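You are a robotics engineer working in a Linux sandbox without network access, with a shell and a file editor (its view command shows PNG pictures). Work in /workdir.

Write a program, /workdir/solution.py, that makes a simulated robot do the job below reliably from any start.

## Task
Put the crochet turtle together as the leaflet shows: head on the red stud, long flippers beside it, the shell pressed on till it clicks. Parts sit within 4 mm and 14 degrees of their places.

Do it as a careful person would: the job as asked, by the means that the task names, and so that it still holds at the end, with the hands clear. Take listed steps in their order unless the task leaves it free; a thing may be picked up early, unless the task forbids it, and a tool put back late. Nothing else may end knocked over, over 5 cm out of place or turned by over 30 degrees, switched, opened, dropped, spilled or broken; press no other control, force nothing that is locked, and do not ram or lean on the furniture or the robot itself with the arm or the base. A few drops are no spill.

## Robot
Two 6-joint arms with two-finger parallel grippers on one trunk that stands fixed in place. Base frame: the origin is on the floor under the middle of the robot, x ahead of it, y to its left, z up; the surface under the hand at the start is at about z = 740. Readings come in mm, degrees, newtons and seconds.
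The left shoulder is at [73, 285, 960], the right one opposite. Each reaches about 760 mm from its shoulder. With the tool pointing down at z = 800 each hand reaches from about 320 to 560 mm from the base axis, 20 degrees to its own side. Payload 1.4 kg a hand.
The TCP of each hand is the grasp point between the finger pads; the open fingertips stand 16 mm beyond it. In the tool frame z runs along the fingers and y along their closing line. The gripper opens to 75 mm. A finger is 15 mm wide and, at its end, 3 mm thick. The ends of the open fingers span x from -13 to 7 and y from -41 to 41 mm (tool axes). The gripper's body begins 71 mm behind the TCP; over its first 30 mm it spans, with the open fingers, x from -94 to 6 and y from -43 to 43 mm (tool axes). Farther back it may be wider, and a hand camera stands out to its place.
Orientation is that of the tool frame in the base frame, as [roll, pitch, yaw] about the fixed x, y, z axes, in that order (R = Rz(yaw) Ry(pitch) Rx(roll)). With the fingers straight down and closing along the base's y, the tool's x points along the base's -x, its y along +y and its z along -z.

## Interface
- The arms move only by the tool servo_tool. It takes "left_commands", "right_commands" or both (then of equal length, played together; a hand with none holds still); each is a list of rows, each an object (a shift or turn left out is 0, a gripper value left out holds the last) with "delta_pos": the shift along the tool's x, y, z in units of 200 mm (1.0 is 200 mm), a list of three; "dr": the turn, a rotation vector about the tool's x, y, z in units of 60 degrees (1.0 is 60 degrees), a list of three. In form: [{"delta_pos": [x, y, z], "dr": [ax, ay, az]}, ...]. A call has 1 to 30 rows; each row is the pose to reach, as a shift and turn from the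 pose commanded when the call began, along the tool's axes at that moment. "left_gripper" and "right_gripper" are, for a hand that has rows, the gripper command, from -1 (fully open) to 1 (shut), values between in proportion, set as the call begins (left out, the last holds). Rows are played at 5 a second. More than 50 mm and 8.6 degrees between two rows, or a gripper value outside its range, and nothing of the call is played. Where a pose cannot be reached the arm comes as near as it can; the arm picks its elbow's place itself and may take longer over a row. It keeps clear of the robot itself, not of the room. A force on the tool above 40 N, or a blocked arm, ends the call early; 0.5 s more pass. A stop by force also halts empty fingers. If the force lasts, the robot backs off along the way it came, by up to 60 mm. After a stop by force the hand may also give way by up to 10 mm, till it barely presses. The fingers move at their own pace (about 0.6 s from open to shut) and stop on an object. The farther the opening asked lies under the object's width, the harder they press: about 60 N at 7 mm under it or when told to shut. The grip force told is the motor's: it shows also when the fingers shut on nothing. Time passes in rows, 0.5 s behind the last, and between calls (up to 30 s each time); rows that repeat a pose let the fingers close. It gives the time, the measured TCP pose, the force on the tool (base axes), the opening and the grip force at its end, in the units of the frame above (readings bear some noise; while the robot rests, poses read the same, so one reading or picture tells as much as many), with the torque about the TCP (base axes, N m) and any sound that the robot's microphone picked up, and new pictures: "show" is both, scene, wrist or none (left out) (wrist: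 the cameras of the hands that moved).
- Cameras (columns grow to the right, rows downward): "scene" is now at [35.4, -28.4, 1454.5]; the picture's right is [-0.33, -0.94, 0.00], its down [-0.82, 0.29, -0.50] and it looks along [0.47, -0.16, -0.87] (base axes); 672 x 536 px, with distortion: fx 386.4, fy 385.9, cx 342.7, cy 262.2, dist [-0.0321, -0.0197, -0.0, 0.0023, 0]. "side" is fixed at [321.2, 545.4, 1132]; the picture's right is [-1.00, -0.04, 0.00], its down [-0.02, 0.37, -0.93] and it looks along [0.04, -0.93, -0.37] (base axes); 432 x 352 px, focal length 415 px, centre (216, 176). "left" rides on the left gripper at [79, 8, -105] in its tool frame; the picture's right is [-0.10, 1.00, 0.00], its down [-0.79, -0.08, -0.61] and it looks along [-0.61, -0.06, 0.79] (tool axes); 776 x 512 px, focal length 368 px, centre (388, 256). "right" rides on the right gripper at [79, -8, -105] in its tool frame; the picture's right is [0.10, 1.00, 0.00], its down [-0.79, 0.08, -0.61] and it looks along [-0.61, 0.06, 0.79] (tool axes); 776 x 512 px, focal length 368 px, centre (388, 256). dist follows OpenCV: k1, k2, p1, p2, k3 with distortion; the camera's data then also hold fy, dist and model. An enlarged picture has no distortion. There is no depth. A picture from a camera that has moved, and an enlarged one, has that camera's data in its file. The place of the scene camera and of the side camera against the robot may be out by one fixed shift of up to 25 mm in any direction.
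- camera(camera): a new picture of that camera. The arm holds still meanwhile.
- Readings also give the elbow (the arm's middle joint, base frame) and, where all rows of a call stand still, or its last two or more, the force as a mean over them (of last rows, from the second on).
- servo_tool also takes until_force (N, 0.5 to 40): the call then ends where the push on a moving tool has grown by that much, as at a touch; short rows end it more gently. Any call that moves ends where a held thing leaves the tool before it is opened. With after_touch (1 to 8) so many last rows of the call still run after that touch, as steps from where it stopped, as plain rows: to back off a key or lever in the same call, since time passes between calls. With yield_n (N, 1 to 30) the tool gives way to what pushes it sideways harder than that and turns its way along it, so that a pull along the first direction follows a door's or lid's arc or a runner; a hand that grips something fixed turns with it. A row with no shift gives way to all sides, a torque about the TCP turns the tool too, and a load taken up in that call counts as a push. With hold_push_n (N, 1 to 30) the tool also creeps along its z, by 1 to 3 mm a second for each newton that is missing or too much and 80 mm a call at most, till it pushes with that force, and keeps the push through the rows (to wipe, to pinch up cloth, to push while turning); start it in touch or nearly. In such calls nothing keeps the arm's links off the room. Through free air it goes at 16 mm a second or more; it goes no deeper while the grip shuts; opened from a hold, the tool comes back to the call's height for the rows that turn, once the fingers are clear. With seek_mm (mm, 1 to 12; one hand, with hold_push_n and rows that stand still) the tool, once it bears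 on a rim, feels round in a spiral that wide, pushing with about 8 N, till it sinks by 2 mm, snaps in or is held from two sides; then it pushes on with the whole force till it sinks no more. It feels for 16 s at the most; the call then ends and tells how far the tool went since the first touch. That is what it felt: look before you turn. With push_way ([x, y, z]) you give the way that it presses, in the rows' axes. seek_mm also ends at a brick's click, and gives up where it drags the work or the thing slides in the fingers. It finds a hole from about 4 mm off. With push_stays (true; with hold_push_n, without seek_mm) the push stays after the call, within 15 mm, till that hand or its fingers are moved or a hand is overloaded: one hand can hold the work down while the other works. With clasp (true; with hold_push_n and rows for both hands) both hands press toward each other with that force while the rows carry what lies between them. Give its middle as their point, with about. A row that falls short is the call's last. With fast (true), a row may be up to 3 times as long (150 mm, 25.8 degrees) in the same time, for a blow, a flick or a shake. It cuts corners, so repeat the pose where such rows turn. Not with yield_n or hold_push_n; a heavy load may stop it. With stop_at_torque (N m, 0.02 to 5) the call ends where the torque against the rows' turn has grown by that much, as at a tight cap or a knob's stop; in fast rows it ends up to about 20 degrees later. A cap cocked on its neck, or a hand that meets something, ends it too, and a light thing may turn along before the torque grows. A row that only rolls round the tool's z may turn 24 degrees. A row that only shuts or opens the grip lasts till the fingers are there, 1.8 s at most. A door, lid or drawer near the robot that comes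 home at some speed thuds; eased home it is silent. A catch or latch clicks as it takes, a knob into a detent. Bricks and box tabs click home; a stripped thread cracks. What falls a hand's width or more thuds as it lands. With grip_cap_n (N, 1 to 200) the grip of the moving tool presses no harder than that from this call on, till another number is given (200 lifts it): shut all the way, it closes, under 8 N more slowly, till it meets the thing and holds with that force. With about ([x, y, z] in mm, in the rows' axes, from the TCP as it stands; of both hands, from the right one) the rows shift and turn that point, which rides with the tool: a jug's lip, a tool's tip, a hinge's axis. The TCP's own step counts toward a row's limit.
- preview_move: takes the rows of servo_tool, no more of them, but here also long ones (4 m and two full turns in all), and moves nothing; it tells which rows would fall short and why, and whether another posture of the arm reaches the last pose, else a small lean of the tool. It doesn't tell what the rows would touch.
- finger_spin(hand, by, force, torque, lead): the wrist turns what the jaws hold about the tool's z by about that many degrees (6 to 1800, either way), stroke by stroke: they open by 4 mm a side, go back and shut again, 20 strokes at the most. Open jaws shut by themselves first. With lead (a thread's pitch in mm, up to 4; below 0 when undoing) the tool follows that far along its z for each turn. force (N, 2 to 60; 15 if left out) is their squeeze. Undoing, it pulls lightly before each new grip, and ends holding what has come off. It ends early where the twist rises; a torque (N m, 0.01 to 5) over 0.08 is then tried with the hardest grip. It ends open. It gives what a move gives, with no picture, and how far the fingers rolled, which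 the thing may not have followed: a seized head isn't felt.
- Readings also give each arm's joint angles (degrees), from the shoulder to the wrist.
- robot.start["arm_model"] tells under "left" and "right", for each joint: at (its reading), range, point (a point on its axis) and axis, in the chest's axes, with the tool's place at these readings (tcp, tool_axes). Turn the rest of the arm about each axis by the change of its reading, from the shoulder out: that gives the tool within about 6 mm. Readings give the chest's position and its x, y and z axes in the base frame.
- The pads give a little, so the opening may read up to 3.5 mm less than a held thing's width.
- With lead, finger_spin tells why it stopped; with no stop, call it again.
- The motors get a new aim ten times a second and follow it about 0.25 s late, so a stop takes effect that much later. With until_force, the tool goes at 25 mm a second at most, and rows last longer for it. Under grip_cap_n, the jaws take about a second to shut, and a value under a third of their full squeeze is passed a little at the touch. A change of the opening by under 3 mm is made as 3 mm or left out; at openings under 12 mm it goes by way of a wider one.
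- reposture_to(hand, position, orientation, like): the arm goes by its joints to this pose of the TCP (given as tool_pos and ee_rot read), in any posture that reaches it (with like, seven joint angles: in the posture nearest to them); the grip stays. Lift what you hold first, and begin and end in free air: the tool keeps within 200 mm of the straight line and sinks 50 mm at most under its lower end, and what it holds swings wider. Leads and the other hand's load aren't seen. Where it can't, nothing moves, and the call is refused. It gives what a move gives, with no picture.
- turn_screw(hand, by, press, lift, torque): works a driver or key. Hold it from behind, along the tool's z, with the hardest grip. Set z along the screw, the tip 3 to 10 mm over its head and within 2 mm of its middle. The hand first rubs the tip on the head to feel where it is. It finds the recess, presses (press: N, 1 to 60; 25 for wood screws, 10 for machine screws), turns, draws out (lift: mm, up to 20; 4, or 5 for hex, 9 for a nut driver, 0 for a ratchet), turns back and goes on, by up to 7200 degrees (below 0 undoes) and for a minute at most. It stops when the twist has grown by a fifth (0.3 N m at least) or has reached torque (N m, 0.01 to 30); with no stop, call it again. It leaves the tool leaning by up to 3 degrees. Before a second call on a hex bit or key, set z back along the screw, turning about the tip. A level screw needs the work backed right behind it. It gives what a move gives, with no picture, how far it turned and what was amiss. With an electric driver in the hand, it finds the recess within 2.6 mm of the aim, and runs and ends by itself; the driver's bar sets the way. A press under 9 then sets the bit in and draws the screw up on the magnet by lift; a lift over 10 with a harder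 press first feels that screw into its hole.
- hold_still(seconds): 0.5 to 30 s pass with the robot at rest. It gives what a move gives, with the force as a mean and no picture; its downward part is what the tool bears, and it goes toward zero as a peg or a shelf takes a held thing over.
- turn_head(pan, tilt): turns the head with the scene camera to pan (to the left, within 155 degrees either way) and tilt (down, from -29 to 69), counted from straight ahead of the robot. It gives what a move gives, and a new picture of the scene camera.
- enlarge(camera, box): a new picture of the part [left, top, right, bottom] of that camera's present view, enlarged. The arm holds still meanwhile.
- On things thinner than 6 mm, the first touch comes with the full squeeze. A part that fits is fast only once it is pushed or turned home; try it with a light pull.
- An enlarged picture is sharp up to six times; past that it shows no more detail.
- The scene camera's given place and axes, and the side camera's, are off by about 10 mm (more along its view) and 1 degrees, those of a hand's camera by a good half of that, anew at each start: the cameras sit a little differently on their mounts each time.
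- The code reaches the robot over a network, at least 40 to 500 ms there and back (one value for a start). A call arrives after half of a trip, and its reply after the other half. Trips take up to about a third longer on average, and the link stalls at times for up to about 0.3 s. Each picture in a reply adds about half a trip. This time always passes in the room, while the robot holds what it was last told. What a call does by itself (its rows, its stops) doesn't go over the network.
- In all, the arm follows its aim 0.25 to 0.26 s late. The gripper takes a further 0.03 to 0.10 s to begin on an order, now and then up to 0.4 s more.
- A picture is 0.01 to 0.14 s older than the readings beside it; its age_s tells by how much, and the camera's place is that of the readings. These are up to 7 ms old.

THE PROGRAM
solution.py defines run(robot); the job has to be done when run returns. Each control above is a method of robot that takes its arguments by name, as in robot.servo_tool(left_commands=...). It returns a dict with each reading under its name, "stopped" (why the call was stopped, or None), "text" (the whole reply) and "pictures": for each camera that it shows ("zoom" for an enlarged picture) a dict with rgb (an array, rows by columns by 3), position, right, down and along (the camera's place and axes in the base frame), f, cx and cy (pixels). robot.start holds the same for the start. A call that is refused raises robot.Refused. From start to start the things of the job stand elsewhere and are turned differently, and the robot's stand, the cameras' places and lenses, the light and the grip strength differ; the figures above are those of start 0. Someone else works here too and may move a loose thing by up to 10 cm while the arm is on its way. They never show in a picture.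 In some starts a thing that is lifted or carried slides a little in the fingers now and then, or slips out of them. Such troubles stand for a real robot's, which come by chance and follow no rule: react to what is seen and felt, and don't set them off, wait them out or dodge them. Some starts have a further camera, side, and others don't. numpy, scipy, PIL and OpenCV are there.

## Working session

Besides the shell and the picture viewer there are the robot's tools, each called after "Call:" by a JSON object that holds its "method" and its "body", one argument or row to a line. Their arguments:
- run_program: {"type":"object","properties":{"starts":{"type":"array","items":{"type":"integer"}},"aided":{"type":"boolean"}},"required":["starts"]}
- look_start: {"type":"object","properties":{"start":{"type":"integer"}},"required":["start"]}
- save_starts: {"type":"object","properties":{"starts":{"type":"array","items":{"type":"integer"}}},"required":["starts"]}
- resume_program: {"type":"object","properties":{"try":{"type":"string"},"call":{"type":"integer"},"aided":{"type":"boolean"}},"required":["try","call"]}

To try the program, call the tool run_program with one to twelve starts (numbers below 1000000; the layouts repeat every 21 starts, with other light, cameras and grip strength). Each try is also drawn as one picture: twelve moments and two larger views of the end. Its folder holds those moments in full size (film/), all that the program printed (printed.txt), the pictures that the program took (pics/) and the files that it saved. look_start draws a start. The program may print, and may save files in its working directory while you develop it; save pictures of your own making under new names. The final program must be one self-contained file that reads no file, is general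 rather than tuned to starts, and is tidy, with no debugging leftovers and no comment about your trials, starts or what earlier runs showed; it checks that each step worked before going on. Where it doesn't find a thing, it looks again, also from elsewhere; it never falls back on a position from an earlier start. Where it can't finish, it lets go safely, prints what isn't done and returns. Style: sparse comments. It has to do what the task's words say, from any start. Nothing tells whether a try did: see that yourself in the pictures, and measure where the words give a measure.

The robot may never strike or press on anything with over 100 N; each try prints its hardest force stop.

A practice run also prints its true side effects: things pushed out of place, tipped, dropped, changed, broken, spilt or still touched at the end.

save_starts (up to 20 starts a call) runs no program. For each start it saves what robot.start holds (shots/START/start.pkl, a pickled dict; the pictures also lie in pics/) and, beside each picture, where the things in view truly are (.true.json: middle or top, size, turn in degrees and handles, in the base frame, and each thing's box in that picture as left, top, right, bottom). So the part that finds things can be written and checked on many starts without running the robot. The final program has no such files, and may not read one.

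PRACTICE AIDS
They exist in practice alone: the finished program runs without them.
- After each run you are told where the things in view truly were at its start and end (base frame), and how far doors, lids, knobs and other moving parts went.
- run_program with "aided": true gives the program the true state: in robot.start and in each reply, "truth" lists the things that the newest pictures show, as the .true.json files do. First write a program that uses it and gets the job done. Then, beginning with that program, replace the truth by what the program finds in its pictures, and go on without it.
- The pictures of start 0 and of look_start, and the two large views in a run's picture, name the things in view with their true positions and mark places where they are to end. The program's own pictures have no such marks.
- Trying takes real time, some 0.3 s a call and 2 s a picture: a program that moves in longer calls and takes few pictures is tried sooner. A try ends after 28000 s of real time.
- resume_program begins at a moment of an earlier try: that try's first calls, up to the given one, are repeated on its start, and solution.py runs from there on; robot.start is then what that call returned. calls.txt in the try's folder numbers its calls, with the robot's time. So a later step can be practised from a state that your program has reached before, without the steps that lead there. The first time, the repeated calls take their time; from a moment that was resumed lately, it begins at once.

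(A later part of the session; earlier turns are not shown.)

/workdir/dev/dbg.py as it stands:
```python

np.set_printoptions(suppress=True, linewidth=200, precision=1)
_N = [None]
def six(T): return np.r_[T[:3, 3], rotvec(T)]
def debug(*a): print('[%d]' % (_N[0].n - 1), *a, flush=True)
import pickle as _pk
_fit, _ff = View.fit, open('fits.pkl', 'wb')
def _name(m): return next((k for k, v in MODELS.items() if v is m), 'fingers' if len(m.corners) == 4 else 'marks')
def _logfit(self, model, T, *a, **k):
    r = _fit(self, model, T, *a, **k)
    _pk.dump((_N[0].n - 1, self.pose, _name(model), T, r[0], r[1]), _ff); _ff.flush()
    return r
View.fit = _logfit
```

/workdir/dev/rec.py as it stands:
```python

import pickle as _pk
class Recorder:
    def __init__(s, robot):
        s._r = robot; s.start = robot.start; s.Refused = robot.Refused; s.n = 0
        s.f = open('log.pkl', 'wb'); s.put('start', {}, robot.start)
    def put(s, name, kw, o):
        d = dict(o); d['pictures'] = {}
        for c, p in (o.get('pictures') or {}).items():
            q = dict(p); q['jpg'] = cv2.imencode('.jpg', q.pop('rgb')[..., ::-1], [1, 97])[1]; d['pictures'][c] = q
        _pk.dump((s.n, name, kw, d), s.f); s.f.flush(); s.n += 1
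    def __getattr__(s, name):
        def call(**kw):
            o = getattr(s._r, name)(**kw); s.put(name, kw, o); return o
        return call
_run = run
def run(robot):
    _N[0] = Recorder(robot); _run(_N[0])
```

Call:
{"method": "run_program", "body": {
  "starts": [22,24,28,31]
}}

```text
start 22: the program ran to its end; ended at 1890 s after 1297 calls; force stops 0; side effects: none; picture: runs/014_start22/film.png
truly, at the start (base frame, mm): turtle belly middle [456.0, -68.0, 757.0], turned -135.0 degrees; turtle head middle [335.0, -282.0, 758.0], turned 17.0 degrees; turtle tail middle [599.0, 19.0, 748.0], turned 90.0 degrees; long flipper middle [320.0, 16.0, 749.0], turned 68.0 degrees; short flipper middle [416.0, 101.0, 750.0], turned 40.0 degrees; long flipper middle [418.0, -301.0, 749.0], turned -94.0 degrees; short flipper middle [308.0, -84.0, 750.0], turned -177.0 degrees; turtle shell middle [529.0, -371.0, 770.0], turned -76.0 degrees
truly, at the end (base frame, mm): turtle belly middle [430.0, -36.0, 757.0], turned -91.0 degrees; turtle head middle [435.0, -107.0, 759.0], turned -80.0 degrees; turtle tail middle [599.0, 19.0, 748.0], turned 90.0 degrees; long flipper middle [498.0, -79.0, 749.0], turned -28.0 degrees; short flipper middle [416.0, 101.0, 750.0], turned 40.0 degrees; long flipper middle [350.0, 138.0, 749.0], turned 58.0 degrees; short flipper middle [279.0, -44.0, 750.0], turned -90.0 degrees; turtle shell middle [529.0, -371.0, 770.0], turned -76.0 degrees; skein middle [415.0, 465.0, 753.0], turned -60.0 degrees; skein middle [495.0, 465.0, 753.0], turned -20.0 degrees
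truly, parts that move: teal kit box right front ear turns from 90 (shut) to 0 (open) degrees: -0 at the start, -0 to -0 on the way, -0 at the end; teal kit box right side turns from 90 (shut) to 0 (open) degrees: 0 at the start, 0 to 0 on the way, 0 at the end; teal kit box right back ear turns from 90 (shut) to 0 (open) degrees: 0 at the start, 0 to 0 on the way, 0 at the end
8  0.1  0.4] [-0.7, 0.5, 0.1]
[1232]  travel left 1 0 31
[1235] survey [('belly', [436.0, -30.0], -91), ('shell', [531.0, -364.0], 0), ('short', [402.0, 89.0], 40), ('short', [286.0, -10.0], -91), ('long', [339.0, 118.0], -122), ('tail', [603.0, -4.0], 90)] [('head', 0), ('long', 54)]
[1235] MOVE left ('long', 180, 0, 0) [336. 114.] 60 None
[1235]  travel left 1 0 27
[1237]  sight left long 0.82 [ 3.2 -0.4  0.5  0.5 -0.5  2.8] z 0.5
[1239]  sight left long 0.87 [ 0.  -0.4 -0.6  0.   0.8 -0. ] z -0.1
[1241]  at grasp [ 0.3 -0.7 -0.7 -0.   0.1 -0.3] [1.0, 0.7, 0.7]
[1242]  gripped 31.1 [ 0.4  1.   0.4 -0.2  0.1 -0.2]
[1244]  load 0.65 [-0.4 -0.8 -0.9 -0.7 -0.  -0.7] 31.1
[1244]  travel left 1 0 28
[1248]  load 0.73 [-0.1  0.2  0.3  0.7  0.3  0.1] 31.1
[1250]  set down [-0.3  1.3 -0.1  0.1  0.4  0. ] [-0.3, 0.7, 0.9]
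[1252]  travel left 1 0 31
[1255] survey [('belly', [436.0, -31.0], -91), ('shell', [531.0, -365.0], 0), ('long', [335.0, 110.0], 58), ('short', [286.0, -10.0], -91), ('short', [401.0, 89.0], 39), ('tail', [602.0, -4.0], 90)] [('head', 0), ('long', 54)]
[1255] MOVE left ('long', 180, 0, 0) [336. 114.] -120 None
[1255]  travel left 1 0 29
[1257]  sight left long 0.82 [ 3.1  0.5 -0.2  0.2 -1.2  1.9] z -0.2
[1259]  sight left long 0.85 [-0.8  0.1 -0.7  0.3  0.5  0.1] z -0.9
[1264]  at grasp [ 0.1  1.2 -0.3 -0.1 -0.1  0.1] [0.1, -0.4, 1.0]
[1265]  gripped 31.1 [ 0.6  0.9 -0.2 -0.1  0.   0.1]
[1267]  load 0.73 [-1.7 -0.9  0.1  0.6  0.9 -0.1] 31.1
[1267]  travel left 1 0 24
[1271]  load 0.74 [-0.  -0.2 -0.5 -0.3 -0.2 -0. ] 31.1
[1273]  set down [ 0.6 -2.8 -1.1 -0.3 -0.1  0.1] [-4.7, 3.6, 1.6]
[1275]  travel left 1 0 31
[1278] survey [('belly', [436.0, -30.0], -91), ('shell', [531.0, -364.0], 0), ('long', [338.0, 119.0], -122), ('short', [286.0, -9.0], -91), ('short', [402.0, 89.0], 40), ('tail', [603.0, -4.0], 90)] [('head', 0), ('long', 54)]
[1278] MOVE left ('long', 180, 0, 0) [336. 114.] 60 None
[1278]  travel left 1 0 27
[1280]  sight left long 0.82 [ 3.7  0.1  0.5  0.1 -0.3  2.8] z 0.5
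[1282]  sight left long 0.88 [ 0.2 -0.8 -0.5  0.3  0.7 -0.1] z -0.0
[1285]  at grasp [-0.4 -0.5 -0.6 -0.1  0.1 -0.1] [0.0, 1.1, 0.9]
[1286]  gripped 31.1 [ 0.7  0.4  0.2 -0.1 -0.  -0.3]
[1288]  load 0.66 [-0.6 -0.3 -0.9  0.3 -0.2 -0.4] 31.1
[1288]  travel left 1 0 28
[1292]  load 0.72 [-0.3  0.   0.3  0.2  0.5  0.1] 31.1
[1294]  set down [-1.2 -0.1  0.8 -0.4  0.5  0.1] [-0.2, 0.5, 0.7]
[1296]  travel left 1 0 31
Not done: ['long', 'short', 'short', 'tail', 'shell']

start 24: the program ran to its end; ended at 581 s after 388 calls; force stops 0; side effects: none; picture: runs/014_start24/film.png
truly, at the start (base frame, mm): turtle belly middle [421.0, -79.0, 757.0], turned -28.0 degrees; turtle head middle [262.0, -284.0, 758.0], turned 148.0 degrees; turtle tail middle [496.0, 88.0, 748.0], turned -152.0 degrees; long flipper middle [277.0, 176.0, 749.0], turned -143.0 degrees; short flipper middle [391.0, 72.0, 750.0], turned -84.0 degrees; long flipper middle [280.0, -176.0, 749.0], turned -132.0 degrees; short flipper middle [284.0, -37.0, 750.0], turned 25.0 degrees; turtle shell middle [481.0, -351.0, 770.0], turned 179.0 degrees; leaflet middle [678.0, -163.0, 873.0], turned -85.0 degrees
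truly, at the end (base frame, mm): turtle belly middle [380.0, -139.0, 757.0], turned -35.0 degrees; turtle head middle [437.0, -181.0, 759.0], turned -37.0 degrees; turtle tail middle [325.0, -100.0, 748.0], turned 144.0 degrees; long flipper middle [380.0, -219.0, 749.0], turned -91.0 degrees; short flipper middle [315.0, -156.0, 750.0], turned -166.0 degrees; long flipper middle [455.0, -115.0, 749.0], turned 17.0 degrees; short flipper middle [375.0, -72.0, 750.0], turned 93.0 degrees; turtle shell middle [380.0, -139.0, 792.0], turned -151.0 degrees; skein middle [365.0, 515.0, 753.0], turned -60.0 degrees
truly, parts that move: teal kit box right front ear turns from 90 (shut) to 0 (open) degrees: -0 at the start, -0 to -0 on the way, -0 at the end
-0.3  0.2 -0.1] belly [-0.3  0.3 -0.1]
[344]   see 0.86 0.85 eye [-1.2  0.3 16.9 -0.3  0.2 -0.1] slid [ 0.1  0.  -0.1  0.   0.  -0. ] belly [-0.1 -0.   0. ]
[345]    step [-1.2  0.2 13.5] [1.1, -0.7, 0.9]
[346]    step [-0.7 -0.  10.2] [0.0, -0.4, 1.2]
[347]    step [-0.5  0.1  6.6] [-0.2, 0.5, 1.3]
[348]   see 0.89 0.81 eye [-1.1  0.1  6.3 -0.4 -0.1 -0.5] slid [-0.1  0.   0.1 -0.2 -0.3 -0. ] belly [-0.4  0.1  0.2]
[352]  inspect ('tail', 180) 0.65 0.73 [-0.5 -0.4 -0.1  0.6 -0.4 -0.3]
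[352]  travel right 1 0 31
[356] survey [('belly', [387.0, -140.0], -34), ('shell', [492.0, -348.0], 0)] [('head', 0), ('long', 54), ('long', -54), ('short', 130), ('short', -130), ('tail', 180)]
[356] MOVE right ('shell', 0, 0, 0) [ 387.2 -139.6] 30 shell
[356]  travel right 1 0 29
[358]  sight right belly 0.59 [-4.7 -3.  -0.  -0.   0.5 -0.7] z 0.3
[360]  inspect ('head', 0) 0.61 0.53 [-0.5 -0.2 -1.1 -0.8  0.1 -1.8]
[360]  inspect ('long', 54) 0.61 0.65 [-2.  -0.4  1.  -0.4  0.1 -0.9]
[360]  inspect ('long', -54) 0.61 0.77 [-0.7 -0.7  2.1  0.4  1.7 -1.3]
[360]  inspect ('short', 130) 0.61 0.79 [-0.2 -0.   0.5  0.2 -0.7 -1.4]
[360]  inspect ('short', -130) 0.61 0.62 [-0.1  0.7  0.4 -1.1 -0.3 -0.9]
[360]  inspect ('tail', 180) 0.61 0.78 [-0.7  0.2  0.2  1.  -0.9 -0.3]
[360]  travel right 1 0 19
[362]  sight right shell 0.66 [-3.2 -6.5  0.6 -0.3  0.3  6.2] z 0.6
[364]  sight right shell 0.66 [ 0.2 -0.2 -0.6  0.1 -0.1 -0.2] z -0.1
[366]  at grasp [ 0.5 -0.2  0.1 -0.2  0.4  0.1] [-1.5, -0.2, 1.3]
[367]  gripped 27.1 [-0.5 -0.3  0.3 -0.2  0.4  0.1]
[369]  load 0.68 [-0.  -0.2  0.   0.1  0.3 -0.6] 26.9
[369]  travel right 5 0 30
[372]   shell 0.62 0.76 slid [ 0.2  0.1 -0.4  0.1  0.   0.2] belly [ 0.7 -0.4  0.3  0.1 -0.  -0. ] rel [-1.3 -2.  55.6  0.3  0.5 65.2]
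[375]   shell 0.58 0.80 slid [-0.1  0.1  0.1  0.1  0.1 -0. ] belly [ 0.1  0.2 -0.5 -0.   0.  -0. ] rel [-0.3 -0.1 41.   0.3 -0.8 64.9]
[376]    step [-0.5  0.1 37.9] [0.2, 1.2, 0.4]
[377]    step [-1.3 -0.3 34.1] [-0.2, 0.4, -0.2]
[378]    step [-0.5 -0.2 29.6] [-0.8, -0.8, 0.3]
[379]   shell 0.57 0.74 slid [-0.   0.   0.1  0.1 -0.  -0.1] belly [ 0.1 -0.3 -0.1  0.1 -0.1 -0. ] rel [-0.5 -0.3 29.5  0.2 -0.4 64.7]
[380]   press [ 0.4 -0.  27.4] [-0.4, -0.6, -0.4] None
[381]   press [ 0.2  0.4 23.9] [-0.9, 0.0, 1.3] None
[382]   press [ 0.4  0.3 23.6] [1.6, 0.3, 4.3] None
[383]   press [-0.2  0.3 22.7] [0.6, 0.5, 5.1] snap
[387]  closed 0.63 0.75 [-0.1 -0.5 22.9  0.3  0.3 64.9]
[387]  travel right 1 0 30
The turtle is finished.

start 28: the program ran to its end; ended at 1116 s after 889 calls; force stops 0; side effects: none; picture: runs/014_start28/film.png
truly, at the start (base frame, mm): turtle belly middle [533.0, -202.0, 757.0], turned -88.0 degrees; turtle head middle [366.0, -393.0, 758.0], turned -66.0 degrees; turtle tail middle [593.0, -86.0, 748.0], turned -165.0 degrees; long flipper middle [550.0, 29.0, 749.0], turned 95.0 degrees; short flipper middle [489.0, -36.0, 750.0], turned 85.0 degrees; long flipper middle [387.0, -241.0, 749.0], turned 65.0 degrees; short flipper middle [366.0, -93.0, 750.0], turned 10.0 degrees; turtle shell middle [596.0, -429.0, 770.0], turned -63.0 degrees
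truly, at the end (base frame, mm): turtle belly middle [383.0, 41.0, 757.0], turned 75.0 degrees; turtle head middle [398.0, 110.0, 759.0], turned 81.0 degrees; turtle tail middle [365.0, -24.0, 748.0], turned -106.0 degrees; long flipper middle [457.0, 69.0, 749.0], turned 20.0 degrees; short flipper middle [324.0, 10.0, 750.0], turned -147.0 degrees; long flipper middle [329.0, 100.0, 749.0], turned 136.0 degrees; short flipper middle [421.0, -14.0, 750.0], turned -54.0 degrees; turtle shell middle [383.0, 41.0, 792.0], turned 46.0 degrees; skein middle [465.0, 415.0, 753.0], turned -60.0 degrees; skein middle [545.0, 415.0, 753.0], turned -20.0 degrees; teal kit box right front ear middle [404.0, 510.0, 741.0], turned to -0.0 degrees (shut 90.0, open 0.0)
truly, parts that move: teal kit box right front ear turns from 90 (shut) to 0 (open) degrees: -0 at the start, -0 to -0 on the way, -0 at the end; teal kit box right side turns from 90 (shut) to 0 (open) degrees: 0 at the start, 0 to 0 on the way, 0 at the end; teal kit box right back ear turns from 90 (shut) to 0 (open) degrees: 0 at the start, 0 to 0 on the way, 0 at the end; teal kit box wall top turns from 90 (shut) to 0 (open) degrees: -0 at the start, -0 to -0 on the way, -0 at the end; teal kit box right lid wing turns from 90 (shut) to 0 (open) degrees: 0 at the start, 0 to 0 on the way, 0 at the end; teal kit box inner wall turns from 90 (shut) to 0 (open) degrees: -0 at the start, -0 to -0 on the way, -0 at the end
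 0.2 36.9] [-0.1, 0.1, 0.5]
[844]    step [-0.2  1.2 34.8] [-0.7, -1.3, 1.1]
[845]    step [ 0.2  0.8 34.7] [0.7, 0.1, 2.7]
[846]    step [ 0.6  0.5 34.6] [1.7, 2.4, 2.8]
[847]   shell 0.54 0.78 slid [ 0.   0.   0.1  0.  -0.1 -0.2] belly [-0.7 -0.8 -0.9  0.  -0.  -0.1] rel [ 2.3 -0.3 35.3 -0.3  0.7 36.3]
[848]    step [ 0.1  1.4 35.7] [2.0, 1.6, 3.0]
[849]    step [ 0.1  1.  35.7] [1.3, 2.5, 3.2]
[850]    step [ 0.4  0.6 35.7] [1.2, 2.3, 3.8]
[851]    step [ 0.2  0.6 35.7] [1.6, 2.5, 3.8]
[852]   shell 0.53 0.79 slid [-0.   0.  -0.1  0.   0.1 -0.3] belly [-0.4 -0.2  0.1  0.   0.  -0. ] rel [ 2.2 -0.4 35.3 -0.9  0.1 36. ]
[853]    step [ 0.   0.7 35.4] [1.9, 2.1, 3.1]
[854]    step [ 0.3  0.3 35.4] [0.6, 3.2, 3.5]
[855]    step [ 0.5  0.2 35.5] [1.3, 1.7, 3.1]
[856]    step [ 0.3  0.3 35.3] [-0.1, 1.7, 3.7]
[857]   shell 0.57 0.81 slid [-0.  -0.   0.  -0.1  0.  -0.2] belly [-0.7 -0.4 -0.2  0.   0.  -0.1] rel [ 2.1 -0.5 35.4 -1.5 -0.4 35.9]
[858]    step [-0.4  1.2 35.7] [1.9, 3.2, 4.1]
[859]    step [ 0.3  0.6 35.9] [1.3, 3.1, 3.4]
[860]    step [ 0.3  0.5 35.8] [1.6, 2.5, 4.6]
[861]    step [ 0.3  0.5 35.8] [1.0, 3.9, 4.9]
[862]   shell 0.55 0.79 slid [ 0.   0.  -0.   0.1 -0.1 -0.1] belly [-0.4 -0.1 -0.1  0.   0.  -0. ] rel [ 1.9 -0.5 35.5 -1.8 -0.9 36. ]
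[862]  MISSED
[866]   shell 0.57 0.78 slid [-0.  -0.  -0.  -0.1  0.1 -0.1] belly [ 1.   0.7  0.5 -0.  -0.   0.1] rel [-0.2 -1.4 39.3 -0.3  1.1 36.4]
[869]   shell 0.58 0.77 slid [ 0.   0.   0.   0.  -0.  -0.1] belly [0.3 0.8 0.1 0.  0.  0.1] rel [ 0.5 -1.5 39.9 -0.2  1.1 36.3]
[871]   shell 0.56 0.79 slid [ 0.1  0.  -0.   0.  -0.1 -0.1] belly [ 0.5  0.4 -0.  -0.  -0.   0. ] rel [ 0.9 -0.3 39.8 -0.1  1.  36.1]
[872]    step [-0.8 -0.8 37.3] [-0.1, 1.4, 0.9]
[873]    step [-0.6 -0.7 34.2] [-0.5, -0.8, -0.2]
[874]    step [-0.3 -0.8 31.5] [-0.1, -0.7, 0.7]
[875]    step [-0.3 -0.8 31.5] [-0.2, 0.0, 0.8]
[876]   shell 0.58 0.78 slid [-0.1 -0.1  0.  -0.1  0.1 -0.1] belly [-0.  -0.3 -0.1 -0.  -0.  -0.1] rel [-0.  -0.2 31.3 -0.1  1.4 36.1]
[877]   press [-0.8 -0.9 26.6] [-1.7, -1.2, 0.2] None
[878]   press [-0.7 -0.7 24.4] [-1.5, -2.7, 2.0] None
[879]   press [-0.8 -0.5 24.1] [-0.7, -0.9, 2.8] None
[880]   press [-0.4 -0.6 23.1] [1.0, 1.5, 5.7] None
[881]   press [-0.5 -0.4 22.8] [-0.4, -0.3, 6.5] None
[882]   press [-0.  -0.8 22.7] [0.3, 0.4, 8.4] None
[883]   press [-0.2 -0.9 21.9] [-0.1, 1.3, 12.9] snap
[887]  closed 0.67 0.51 [ 1.3 -1.  23.1  1.5  1.2 42.8]
[887]  travel right 1 0 30
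The turtle is finished.

start 31: the program ran to its end; ended at 1050 s after 614 calls; force stops 0; side effects: none; picture: runs/014_start31/film.png
truly, at the start (base frame, mm): turtle belly middle [409.0, -110.0, 757.0], turned -155.0 degrees; turtle head middle [241.0, -439.0, 758.0], turned 97.0 degrees; turtle tail middle [401.0, 152.0, 748.0], turned -35.0 degrees; long flipper middle [264.0, 78.0, 749.0], turned 89.0 degrees; short flipper middle [327.0, 32.0, 750.0], turned 95.0 degrees; long flipper middle [342.0, -261.0, 749.0], turned -159.0 degrees; short flipper middle [269.0, -121.0, 750.0], turned -16.0 degrees; turtle shell middle [488.0, -335.0, 770.0], turned -178.0 degrees; leaflet middle [680.0, -202.0, 873.0], turned -91.0 degrees; leaflet middle [689.0, 280.0, 873.0], turned -90.0 degrees; skein middle [365.0, 465.0, 753.0], turned -60.0 degrees
truly, at the end (base frame, mm): turtle belly middle [380.0, -119.0, 757.0], turned 131.0 degrees; turtle head middle [331.0, -68.0, 759.0], turned 137.0 degrees; turtle tail middle [425.0, -170.0, 748.0], turned -49.0 degrees; long flipper middle [399.0, -41.0, 749.0], turned 77.0 degrees; short flipper middle [372.0, -186.0, 750.0], turned -97.0 degrees; long flipper middle [301.0, -128.0, 749.0], turned -172.0 degrees; short flipper middle [448.0, -118.0, 750.0], turned 1.0 degrees; turtle shell middle [380.0, -119.0, 792.0], turned -148.0 degrees; skein middle [365.0, 465.0, 753.0], turned -60.0 degrees; skein middle [445.0, 465.0, 753.0], turned -20.0 degrees
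truly, parts that move: teal kit box right side turns from 90 (shut) to 0 (open) degrees: 0 at the start, 0 to 0 on the way, 0 at the end; teal kit box right front ear turns from 90 (shut) to 0 (open) degrees: -0 at the start, -0 to -0 on the way, -0 at the end; teal kit box right back ear turns from 90 (shut) to 0 (open) degrees: 0 at the start, 0 to 0 on the way, 0 at the end
0.5  6.4 -0.2  2.7  0.4] slid [-0.1 -0.   0.2 -0.4  0.1  0.1] belly [1.4 0.5 0.1]
[570]  inspect ('tail', 180) 0.82 0.86 [-1.4 -0.6  1.1 -0.7  0.9 -0.2]
[570]  travel right 1 0 30
[573] survey [('belly', [389.0, -116.0], 132), ('shell', [499.0, -329.0], 0)] [('head', 0), ('long', 54), ('long', -54), ('short', 130), ('short', -130), ('tail', 180)]
[573] MOVE right ('shell', 0, 0, 0) [ 389.  -115.9] 30 shell
[573]  travel right 1 0 28
[575]  sight right belly 0.62 [ 0.7  5.5  0.1 -0.  -0.4 -1.2] z 0.2
[577]  inspect ('head', 0) 0.67 0.64 [-0.9  0.2 -0.3  0.5 -0.3  5.8]
[577]  inspect ('long', 54) 0.67 0.66 [-0.7  0.4  1.2  0.7 -0.9  2.6]
[577]  inspect ('long', -54) 0.67 0.76 [-0.5 -0.3 -0.3  1.9 -0.1 -0.4]
[577]  inspect ('short', 130) 0.67 0.81 [ 0.4  0.2 -0.4 -1.7 -0.5  2.1]
[577]  inspect ('short', -130) 0.67 0.76 [-0.5 -0.8  0.9 -0.3 -0.1 -0.4]
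[577]  inspect ('tail', 180) 0.67 0.89 [-1.  -0.7  0.4 -1.6  0.1  0.1]
[577]  travel right 1 0 17
[579]  sight right shell 0.72 [-3.3 -7.2  0.3 -0.5  0.2 -6.2] z 0.3
[581]  sight right shell 0.65 [-0.3 -0.7 -0.6  0.1 -0.1 -0.5] z -0.3
[585]  at grasp [ 0.6 -0.3  0.6  0.   0.3  0.1] [-2.5, -0.4, -0.4]
[586]  gripped 27.1 [ 0.1 -0.3  0.7  0.   0.2 -0.1]
[588]  load 0.74 [-0.4 -0.4  0.1 -0.1  0.1 -0.1] 27.1
[588]  travel right 3 0 29
[591]   shell 0.62 0.77 slid [ 0.1  0.1 -0.5  0.4  0.2 -0.2] belly [-0.7 -0.2  0.4  0.  -0.  -0. ] rel [   0.2    2.2   55.5    0.7    0.2 -101.1]
[597]   shell 0.57 0.76 slid [ 0.1  0.1 -0.   0.1 -0.2 -0.3] belly [ 0.   0.4 -0.5  0.  -0.  -0. ] rel [   0.9   -0.1   40.    -0.9   -0.5 -101.2]
[598]    step [ 1.6  0.5 38.5] [0.4, 0.7, 1.6]
[599]    step [-0.3 -0.7 34.6] [-0.2, 0.6, 0.3]
[600]    step [-0.1 -0.4 32. ] [0.0, -0.5, 1.2]
[601]    step [-0.3  0.1 31.9] [0.0, 0.4, -0.1]
[602]   shell 0.54 0.78 slid [-0.   0.   0.   0.   0.  -0.3] belly [ 0.  -0.   0.2 -0.   0.  -0. ] rel [   0.7   -0.    32.    -0.9   -0.6 -101.4]
[603]    step [-0.1 -0.5 30. ] [-0.6, 0.0, -0.2]
[604]   shell 0.59 0.79 slid [ 0.1  0.  -0.  -0.  -0.2 -0.1] belly [-0.8  0.1 -0.  -0.   0.  -0.1] rel [   0.7    0.    30.4   -0.9   -0.6 -101.5]
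[605]   press [ 0.6 -0.1 25.9] [1.2, 1.0, 0.2] None
[606]   press [-0.3  0.2 24.1] [-0.2, -0.7, 1.7] None
[607]   press [-0.3  0.6 23.3] [-0.1, 0.1, 4.5] None
[608]   press [-0.3  0.7 22.9] [0.7, -0.8, 6.9] None
[609]   press [-0.7  0.5 22.3] [1.9, 0.9, 8.7] snap
[613]  closed 0.56 0.65 [  0.    0.7  23.4   0.4   0.4 -95.9]
[613]  travel right 1 0 30
The turtle is finished.
```

```bash
cd /workdir && ls && ls runs | tail -30 && cat build.sh && wc -l src/*.py && cat src/a_shapes.py src/b_vision.py
```

```text
build.sh
dev
pics
runs
shots
solution.py
src
start0
v
006_start21
007_start22
007_start23
007_start24
007_start25
007_start26
007_start27
007_start28
007_start29
007_start30
007_start31
008_start32
008_start33
008_start34
008_start35
008_start36
008_start37
008_start38
008_start39
008_start40
009_start33
010_start26
010_start33
011_start33
012_start33
013_start33
014_start22
014_start24
014_start28
014_start31
#!/bin/sh
cd /workdir
if [ "$1" = final ]; then cat src/[a-y]_*.py | grep -v '# DEBUG' > solution.py; else cat src/[a-y]_*.py dev/dbg.py dev/rec.py > solution.py; fi
python -m py_compile solution.py && wc -l solution.py; rm -rf __pycache__
  167 src/a_shapes.py
  200 src/b_vision.py
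  180 src/c_hand.py
  147 src/d_table.py
  173 src/e_plan.py
  369 src/f_job.py
 1236 total
"""Assembles the crochet turtle: head, long flippers, short flippers, tail, shell.

The head camera surveys the table. Every grasp and every fit is steered by a hand
camera, in whose pictures the outlines of small 3D models are matched.
Lengths are in mm, angles in degrees, poses are 4 x 4 matrices.
"""
from collections import Counter, namedtuple
from itertools import product

import cv2
import numpy as np
from numpy.linalg import inv, norm
from scipy import ndimage
from scipy.spatial import ConvexHull
from scipy.spatial.transform import Rotation

TABLE = 740.0
FLOOR, STUD_TOP, STUD_RING, RIM_TOP = 10.2, 21.1, 40.0, 22.1
SEATS = [("head", 0), ("long", 54), ("long", -54), ("short", 130), ("short", -130), ("tail", 180)]


class Trouble(Exception):
    pass


# Geometry

def frame(R=None, p=(0, 0, 0)):
    T = np.eye(4)
    T[:3, :3] = np.eye(3) if R is None else R
    T[:3, 3] = p
    return T


def rot(v):
    return cv2.Rodrigues(np.radians(np.asarray(v, float)))[0]


def rotvec(T):
    return Rotation.from_matrix(T[:3, :3]).as_rotvec(degrees=True)


def shift(x=0, y=0, z=0):
    return frame(None, (x, y, z))


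def turn(x=0, y=0, z=0):
    return frame(rot([x, y, z]))


def flat(x, y, yaw, z=TABLE):
    return frame(rot([0, 0, yaw]), (x, y, z))


def apply(T, points):
    """Points moved by a pose, or by each of a stack of poses."""
    return np.asarray(points) @ T[..., :3, :3].swapaxes(-1, -2) + (T[:3, 3] if T.ndim == 2 else T[:, None, :3, 3])


def yaw_of(T):
    return np.degrees(np.arctan2(T[1, 0], T[0, 0]))


def tilt_of(T):
    return np.degrees(np.arccos(np.clip(T[2, 2], -1, 1)))


def wrap(angle):
    return (angle + 180) % 360 - 180


def level(T):
    return flat(T[0, 3], T[1, 3], yaw_of(T))


# Models: sets of convex pieces. A tint is log brightness, log green/red, log blue/green.

TINTS = dict(wood=(-0.5, -0.42, -0.62), green=(-0.8, 0.35, -1.3), red=(-0.8, -1.7, 0.0),
             grey=(0.0, -0.1, -0.15), white=(0.05, -0.1, -0.15), top=(0.3, -0.1, -0.15),
             hole=(-0.5, -0.15, -0.2), cream=(0.0, -0.17, -0.38), red_hole=(-1.1, -1.5, -0.1),
             teal=(-1.1, 1.0, -0.15), yellow=(-0.4, -0.4, -1.4), pink=(-0.6, -1.7, 0.7),
             dark=(-3.5, -0.1, -0.1))
TINT_NAMES, TINT_TABLE = list(TINTS), np.array(list(TINTS.values()))


class Model:
    def __init__(self, pieces):
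        self.tints = [TINT_NAMES.index(tint) for tint, _ in pieces]
        self.corners = [points for _, points in pieces]
        self.planes = [np.unique(ConvexHull(v).equations.round(6), axis=0) for v in self.corners]


def lathe(profile, x=0, y=0, n=20, arc=None):
    a = np.radians(np.linspace(*arc, n) if arc else np.arange(n) * 360 / n)
    return np.concatenate([np.c_[x + r * np.cos(a), y + r * np.sin(a), np.full(n, z)] for r, z in profile])


def disc(r, z, x=0, y=0, n=20):
    return lathe([(r, z - 0.3), (r, z + 0.03)], x, y, n)


def bar(x0, x1, half, z0, z1):
    return np.array([(x, y, z) for x in (x0, x1) for y in (-half, half) for z in (z0, z1)], float)


def seat_pose(angle):
    return turn(z=angle) @ shift(x=STUD_RING)


def belly_model():
    pieces = [("cream", lathe([(55.7, 0), (60, 2.8), (60, FLOOR - 0.05)], n=48)), ("grey", disc(52, FLOOR, n=48)),
              ("white", lathe([(10.5, FLOOR), (10.5, 23)])), ("white", lathe([(5.2, 23), (5.2, 33), (3.8, 35)])),
              ("top", disc(3.8, 35))]
    rim = [(51.9, FLOOR), (51.9, 20.1), (54.3, RIM_TOP), (58.1, RIM_TOP), (60, 20.1), (60, FLOOR - 0.1)]
    angles = sorted(angle % 360 for _, angle in SEATS)
    for angle, following in zip(angles, angles[1:] + [360]):
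        x, y = seat_pose(angle)[:2, 3]
        r = 4.0 if angle else 4.8
        pieces.append(("white" if angle else "red", lathe([(r, FLOOR), (r, 18.5), (r - 1.2, STUD_TOP)], x, y)))
        if angle:
            pieces.append(("top", disc(r - 1.15, STUD_TOP, x, y)))
        ends = np.linspace(angle + 9.35, following - 9.35, 5)
        pieces += [("cream", lathe(rim, n=3, arc=arc)) for arc in zip(ends, ends[1:])]
    return Model(pieces)


def limb_model(end, half, high, middle, power, blunt, taper, red=False):
    """The origin lies on the table under the eyelet, with x towards the crocheted body."""
    u = -np.cos(np.linspace(0.06, np.pi - 0.06, 21))[:, None]
    a = np.radians(np.arange(0, 360, 18))
    girth = (1 - abs(u) ** power) ** (1 / blunt) * (1 + taper * u - 0.03 * u * u)
    x = 23.2 + (u + 1) / 2 * (end - 23.2) + 0 * a
    body = np.stack([x, half * girth * np.cos(a), np.maximum(middle + high * girth * np.sin(a), 0)], -1)
    outer, inner, top, tint = (9.5, 5.45, 16.7, "red") if red else (8.6, 4.38, 17.1, "white")
    pieces = [("green", body.reshape(-1, 3)), (tint, lathe([(outer, 10.9), (outer, top)], n=28)),
              (tint, bar(inner + 1, 31.8, 6.2 if red else 6.5, 10.9, top)),
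              ("red_hole" if red else "hole", disc(inner, top + 0.05))]
    if not red:
        pieces += [("top", disc(outer + 0.01, top, n=28)), ("top", bar(inner + 1, 31.81, 6.51, top - 0.3, top + 0.03))]
    return Model(pieces)


def shell_model():
    dome = [(60.3, 0), (60.3, 3.8), (58.7, 11), (52.9, 21.2), (43.7, 26.9), (30.4, 33.5), (9, 39.4)]
    pieces = [("teal", lathe(dome, n=48)), ("pink", lathe([(11.4, 38.5), (13.9, 43.8), (14.3, 54.8), (9, 60.6)]))]
    for r, z in (60.1, 3.8), (45.9, 25.6):
        cord = [(r + 2.4 * np.cos(b), z + 2.4 * np.sin(b)) for b in np.radians(np.arange(0, 360, 45))]
        pieces += [("yellow", lathe(cord, n=3, arc=(a, a + 20))) for a in range(0, 360, 20)]
    return Model(pieces)


def finger_sections(opening):
    sections = [(-6.2, 6.0, 0.1, 2.7, 12.5), (-28, 5.8, 0.8, 7.5, -13.5), (-51.5, 6.3, 2.4, 23.9, -53.6)]
    one = np.array([[(back, inner, z), (front, inner, z), (front, outer, z), (back + 5, outer, z)]
                    for back, front, inner, outer, z in sections]) + [0, opening / 2, 0]
    return one, one * [1, -1, 1]


def finger_model(opening):
    return Model([("dark", f[i:i + 2].reshape(-1, 3)) for f in finger_sections(opening) for i in (0, 1)])


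MODELS = dict(belly=belly_model(), shell=shell_model(),
              head=limb_model(72.6, 21.1, 22.9, 14.8, 1.89, 3.26, 0, red=True),
              long=limb_model(88.7, 15.75, 11.5, 7.9, 2.23, 3.25, -0.15),
              short=limb_model(62.8, 15.25, 12.2, 8.2, 2.07, 2.99, 0),
              tail=limb_model(65.0, 9.1, 7.95, 8.0, 2.13, 3.22, -0.53))


# Matching models to pictures

class View:
    def __init__(self, picture, pose):
        self.pose, self.back = pose, inv(pose)
        self.f, self.centre = picture["f"], np.array([picture["cx"], picture["cy"]]) - 0.5
        self.size = np.array(picture["rgb"].shape[1::-1])
        rgb = cv2.GaussianBlur(picture["rgb"].astype(np.float32), (0, 0), 1.0) + 4
        self.tint = np.log(np.dstack([rgb.mean(2), rgb[..., 1] / rgb[..., 0], rgb[..., 2] / rgb[..., 1]]))

    def project(self, T, points):
        P = apply(self.back @ T, points)
        return P[..., :2] / np.maximum(P[..., 2:], 1) * self.f + self.centre, P[..., 2]

    def inside(self, pixels):
        return ((pixels > 4) & (pixels < self.size - 5)).all(-1)

    def sample(self, pixels):
        pixels = pixels.astype(np.float32)
        return cv2.remap(self.tint, pixels[..., 0], pixels[..., 1], cv2.INTER_LINEAR, borderMode=cv2.BORDER_REPLICATE)

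    def cast(self, things, pixels):
        """Depth and tint of the nearest piece at each pixel."""
        depth, seen = np.full(len(pixels), 1e9), np.zeros(len(pixels), int)
        rays = np.c_[(pixels - self.centre) / self.f, np.ones(len(pixels))]
        for model, T in things:
            eye = inv(T) @ self.pose
            for corners, planes, tint in zip(model.corners, model.planes, model.tints):
                q = self.project(T, corners)[0]
                i = np.flatnonzero(((pixels >= q.min(0)) & (pixels <= q.max(0))).all(1))
                if len(i):
                    slope = rays[i] @ eye[:3, :3].T @ planes[:, :3].T
                    t = -(planes @ eye[:, 3]) / (slope + 1e-12)
                    near, far = np.where(slope < 0, t, 0).max(1), np.where(slope >= 0, t, 1e9).min(1)
                    hit = (near < far) & (near < depth[i])
                    depth[i[hit]], seen[i[hit]] = near[hit], tint
        return depth, seen

    def outline(self, model, T, others):
        """Visible edge points of a model, their normals in the picture and the change of tint across them."""
        found = []
        for corners, tint in zip(model.corners, model.tints):
            q, depth = self.project(T, corners)
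            a = cv2.convexHull(q.astype(np.float32), returnPoints=False)[:, 0]
            b = np.roll(a, -1)
            side = q[b] - q[a]
            length = norm(side, axis=1) + 1e-9
            run = np.r_[0, np.cumsum(length)]
            count = int(np.clip(run[-1] * depth.mean() / self.f / 1.2, 0, 400)) + 4
            s = (np.arange(count) + 0.5) / count * run[-1]
            i = np.searchsorted(run, s) - 1
            t = ((s - run[i]) / length[i])[:, None]
            found.append(np.c_[corners[a[i]] * (1 - t) + corners[b[i]] * t,
                               side[i, ::-1] * [1, -1] / length[i, None], np.full(count, tint)])
        found = np.concatenate(found)
        found = found[self.inside(self.project(T, found[:, :3])[0])]
        points, normals, own = found[:, :3], found[:, 3:5], found[:, 5]
        q, depth = self.project(T, points)
        nudge = normals * 0.45 * self.f / depth[:, None]
        behind, seen = self.cast([(model, T), *others], np.r_[q - nudge, q + nudge])
        inner, outer = seen.reshape(2, -1)
        change = TINT_TABLE[inner] - TINT_TABLE[outer]
        keep = (inner == own) & (norm(change, axis=1) > 0.1) & (behind[len(q):] > depth - 1)
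        keep &= outer != TINT_NAMES.index("dark")
        return points[keep], normals[keep], change[keep]

    def edges(self, T, points, normals, change, reach):
        """The best matching edge within reach of each point, and how clear it is."""
        q, depth = self.project(T, points)
        scale = self.f / depth.mean()
        pitch = max(0.5, reach * scale / 24)
        k = int(reach * scale / pitch) + 4
        s = np.arange(-k, k + 1) * pitch
        line = q[:, None] + normals[:, None] * s[:, None]
        aside = normals[:, None, ::-1] * [1, -1] * 0.35 * scale
        profile = (self.sample(line) + self.sample(line + aside) + self.sample(line - aside)) / 3
        p = np.einsum("nsc,nc->ns", profile, edge_filter(change))
        d, s = p[:, :-4] + p[:, 1:-3] - p[:, 3:-1] - p[:, 4:], s[2:-2]
        i, j = np.arange(len(d)), np.argmax(d[:, 1:-1] * (1 - 0.4 * (s[1:-1] / s[-1]) ** 2), 1) + 1
        a, b, c = d[i, j - 1], d[i, j], d[i, j + 1]
        at = s[j] + pitch * np.clip(0.5 * (a - c) / np.minimum(a - 2 * b + c, -1e-6), -0.5, 0.5)
        return q + normals * at[:, None], (b >= np.maximum(a, c)) * np.clip(3 * b - 0.2, 0, 1)

    def fit(self, model, T, reaches=(3, 2, 1.2, 0.8), slack=(20, 20, 20, 5, 5, 20), others=()):
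        """Refines a pose; the score is the share of the outline that lies on edges."""
        first, prior = T, 1 / np.array(slack, float) ** 2
        for reach in reaches:
            points, normals, change = self.outline(model, T, others)
            if len(points) < 40:
                return first, 0.0
            goal, clear = self.edges(T, points, normals, change, reach)
            for step in range(6):
                q, depth = self.project(T, points)
                mm = depth.mean() / self.f
                miss = ((goal - q) * normals).sum(1) * mm
                pull = np.c_[normals * self.f, -(normals * (q - self.centre)).sum(1)] / depth[:, None]
                pull = pull @ (self.back @ T)[:3, :3] * mm
                J = np.c_[pull, np.radians(np.cross(points, pull))]
                spread = reach * max(0.15, 0.6 ** (step + 1))
                weight = clear / (1 + (miss / spread) ** 2) ** 2 / spread ** 2 / 6
                home = inv(T) @ first
                x = np.linalg.solve(J.T @ (J * weight[:, None]) + np.diag(prior),
                                    J.T @ (weight * miss) + prior * np.r_[home[:3, 3], rotvec(home)])
                T = T @ frame(rot(x[3:]), x[:3])
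        return T, float(np.mean(clear * (abs(miss) < max(0.4, 0.8 * mm))))

    def scan(self, model, T, span, others):
        """The three likeliest poses within a span of T, sliding and turning a little on the table."""
        points, normals, change = (a[::3] for a in self.outline(model, T, others))
        if len(points) < 15:
            return [T]
        middle, steps = points.mean(0), np.arange(-span, span + 1, 2.5)
        poses = np.array([T @ shift(*middle) @ turn(z=yaw) @ shift(*-middle) for yaw in (-6, 0, 6)])
        poses = (np.array([shift(x, y) for x, y in product(steps, steps)])[:, None] @ poses).reshape(-1, 4, 4)
        q, depth = self.project(poses, points)
        aside = normals * 2 * self.f / depth.mean()
        match = ((self.sample(q - aside) - self.sample(q + aside)) * edge_filter(change)).sum(-1)
        score, best = np.clip(match, -0.3, 0.6).mean(1), []
        for _ in range(3):
            best.append(poses[score.argmax()])
            score[norm((poses - best[-1])[:, :2, 3], axis=1) < 8] = -1
        return best

    def search(self, model, T, span, others=(), slack=(20, 20, 20, 2, 2, 20)):
        """As fit, for a part that may be a span away."""
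        best = T, 0.0
        for T in self.scan(model, T, span, others) if span else [T]:
            if span:
                T, _ = self.fit(model, T, (6, 4), np.minimum(slack, (20, 20, 8, 1, 1, 10)), others)
            best = max(best, self.fit(model, T, (4, 2.5, 1.5, 0.9), slack, others), key=lambda found: found[1])
            if best[1] > 0.55:
                break
        return best


def edge_filter(change):
    """Weights that turn an expected change of tint into 1, going by colour where there is any."""
    coloured = norm(change[:, 1:], axis=1) > 0.15
    change = change * np.where(coloured[:, None], [0.15, 1, 1], [1, 0.3, 0.3])
    return change / (change ** 2).sum(1)[:, None]


def told_pose(picture):
    axes = np.c_[picture["right"], picture["down"], picture["along"]]
    return frame(Rotation.from_matrix(axes).as_matrix(), picture["position"])


def zoom(robot, camera, whole, points):
    """An enlarged picture that takes in the given points (camera axes) as far as the view allows."""
    size = np.array(whole["rgb"].shape[1::-1])
    q = points[:, :2] / np.maximum(points[:, 2:], 20) * whole["f"] + [whole["cx"], whole["cy"]]
    q = np.clip(q, 0, size)
    half = size / 2 * np.clip((np.ptp(q, axis=0) / size).max(), 0.17, 1)
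    middle = np.clip((q.min(0) + q.max(0)) / 2, half, size - half)
    box = [int(round(v)) for v in np.r_[middle - half, middle + half]]
    return robot.enlarge(camera=camera, box=box)["pictures"]["zoom"]


class Calibration:
    """A Kalman filter for an arm's joint offsets and the places of the things that its camera has sighted.

    Things lie level on the table and stay put, so each sighting tells something about the arm.
    """

    def __init__(self):
        self.x = np.zeros(6)
        self.cov = np.diag(np.square([0.7, 1, 1, 1.8, 1.8, 3]))
        self.marks = {}

    @property
    def offsets(self):
        return self.x[:6]

    def forget(self, name):
        self.marks.pop(name, None)

    def mark(self, name, T):
        self.marks[name] = np.arange(3) + len(self.x)
        self.x = np.r_[self.x, T[:2, 3], yaw_of(T)]
        self.cov = np.pad(self.cov, (0, 3))
        self.cov[-3:, -3:] = np.eye(3) * 1e4

    def update(self, name, T, J, noise):
        """J tells how the offsets shift and turn the sighted pose T."""
        for _ in range(2):
            if name not in self.marks:
                self.mark(name, T)
            x, y, yaw = self.x[self.marks[name]]
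            miss = np.r_[x - T[0, 3], y - T[1, 3], TABLE - T[2, 3], np.degrees([T[1, 2], -T[0, 2]]),
                         wrap(yaw - yaw_of(T))]
            H = np.pad(J, ((0, 0), (0, len(self.x) - 6)))
            H[[0, 1, 5], self.marks[name]] = -1
            S = H @ self.cov @ H.T + np.diag(np.square(noise))
            if miss @ np.linalg.solve(S, miss) < 25:
                gain = self.cov @ H.T @ inv(S)
                self.x, self.cov = self.x + gain @ miss, self.cov - gain @ S @ gain.T
                return
            self.forget(name)
```

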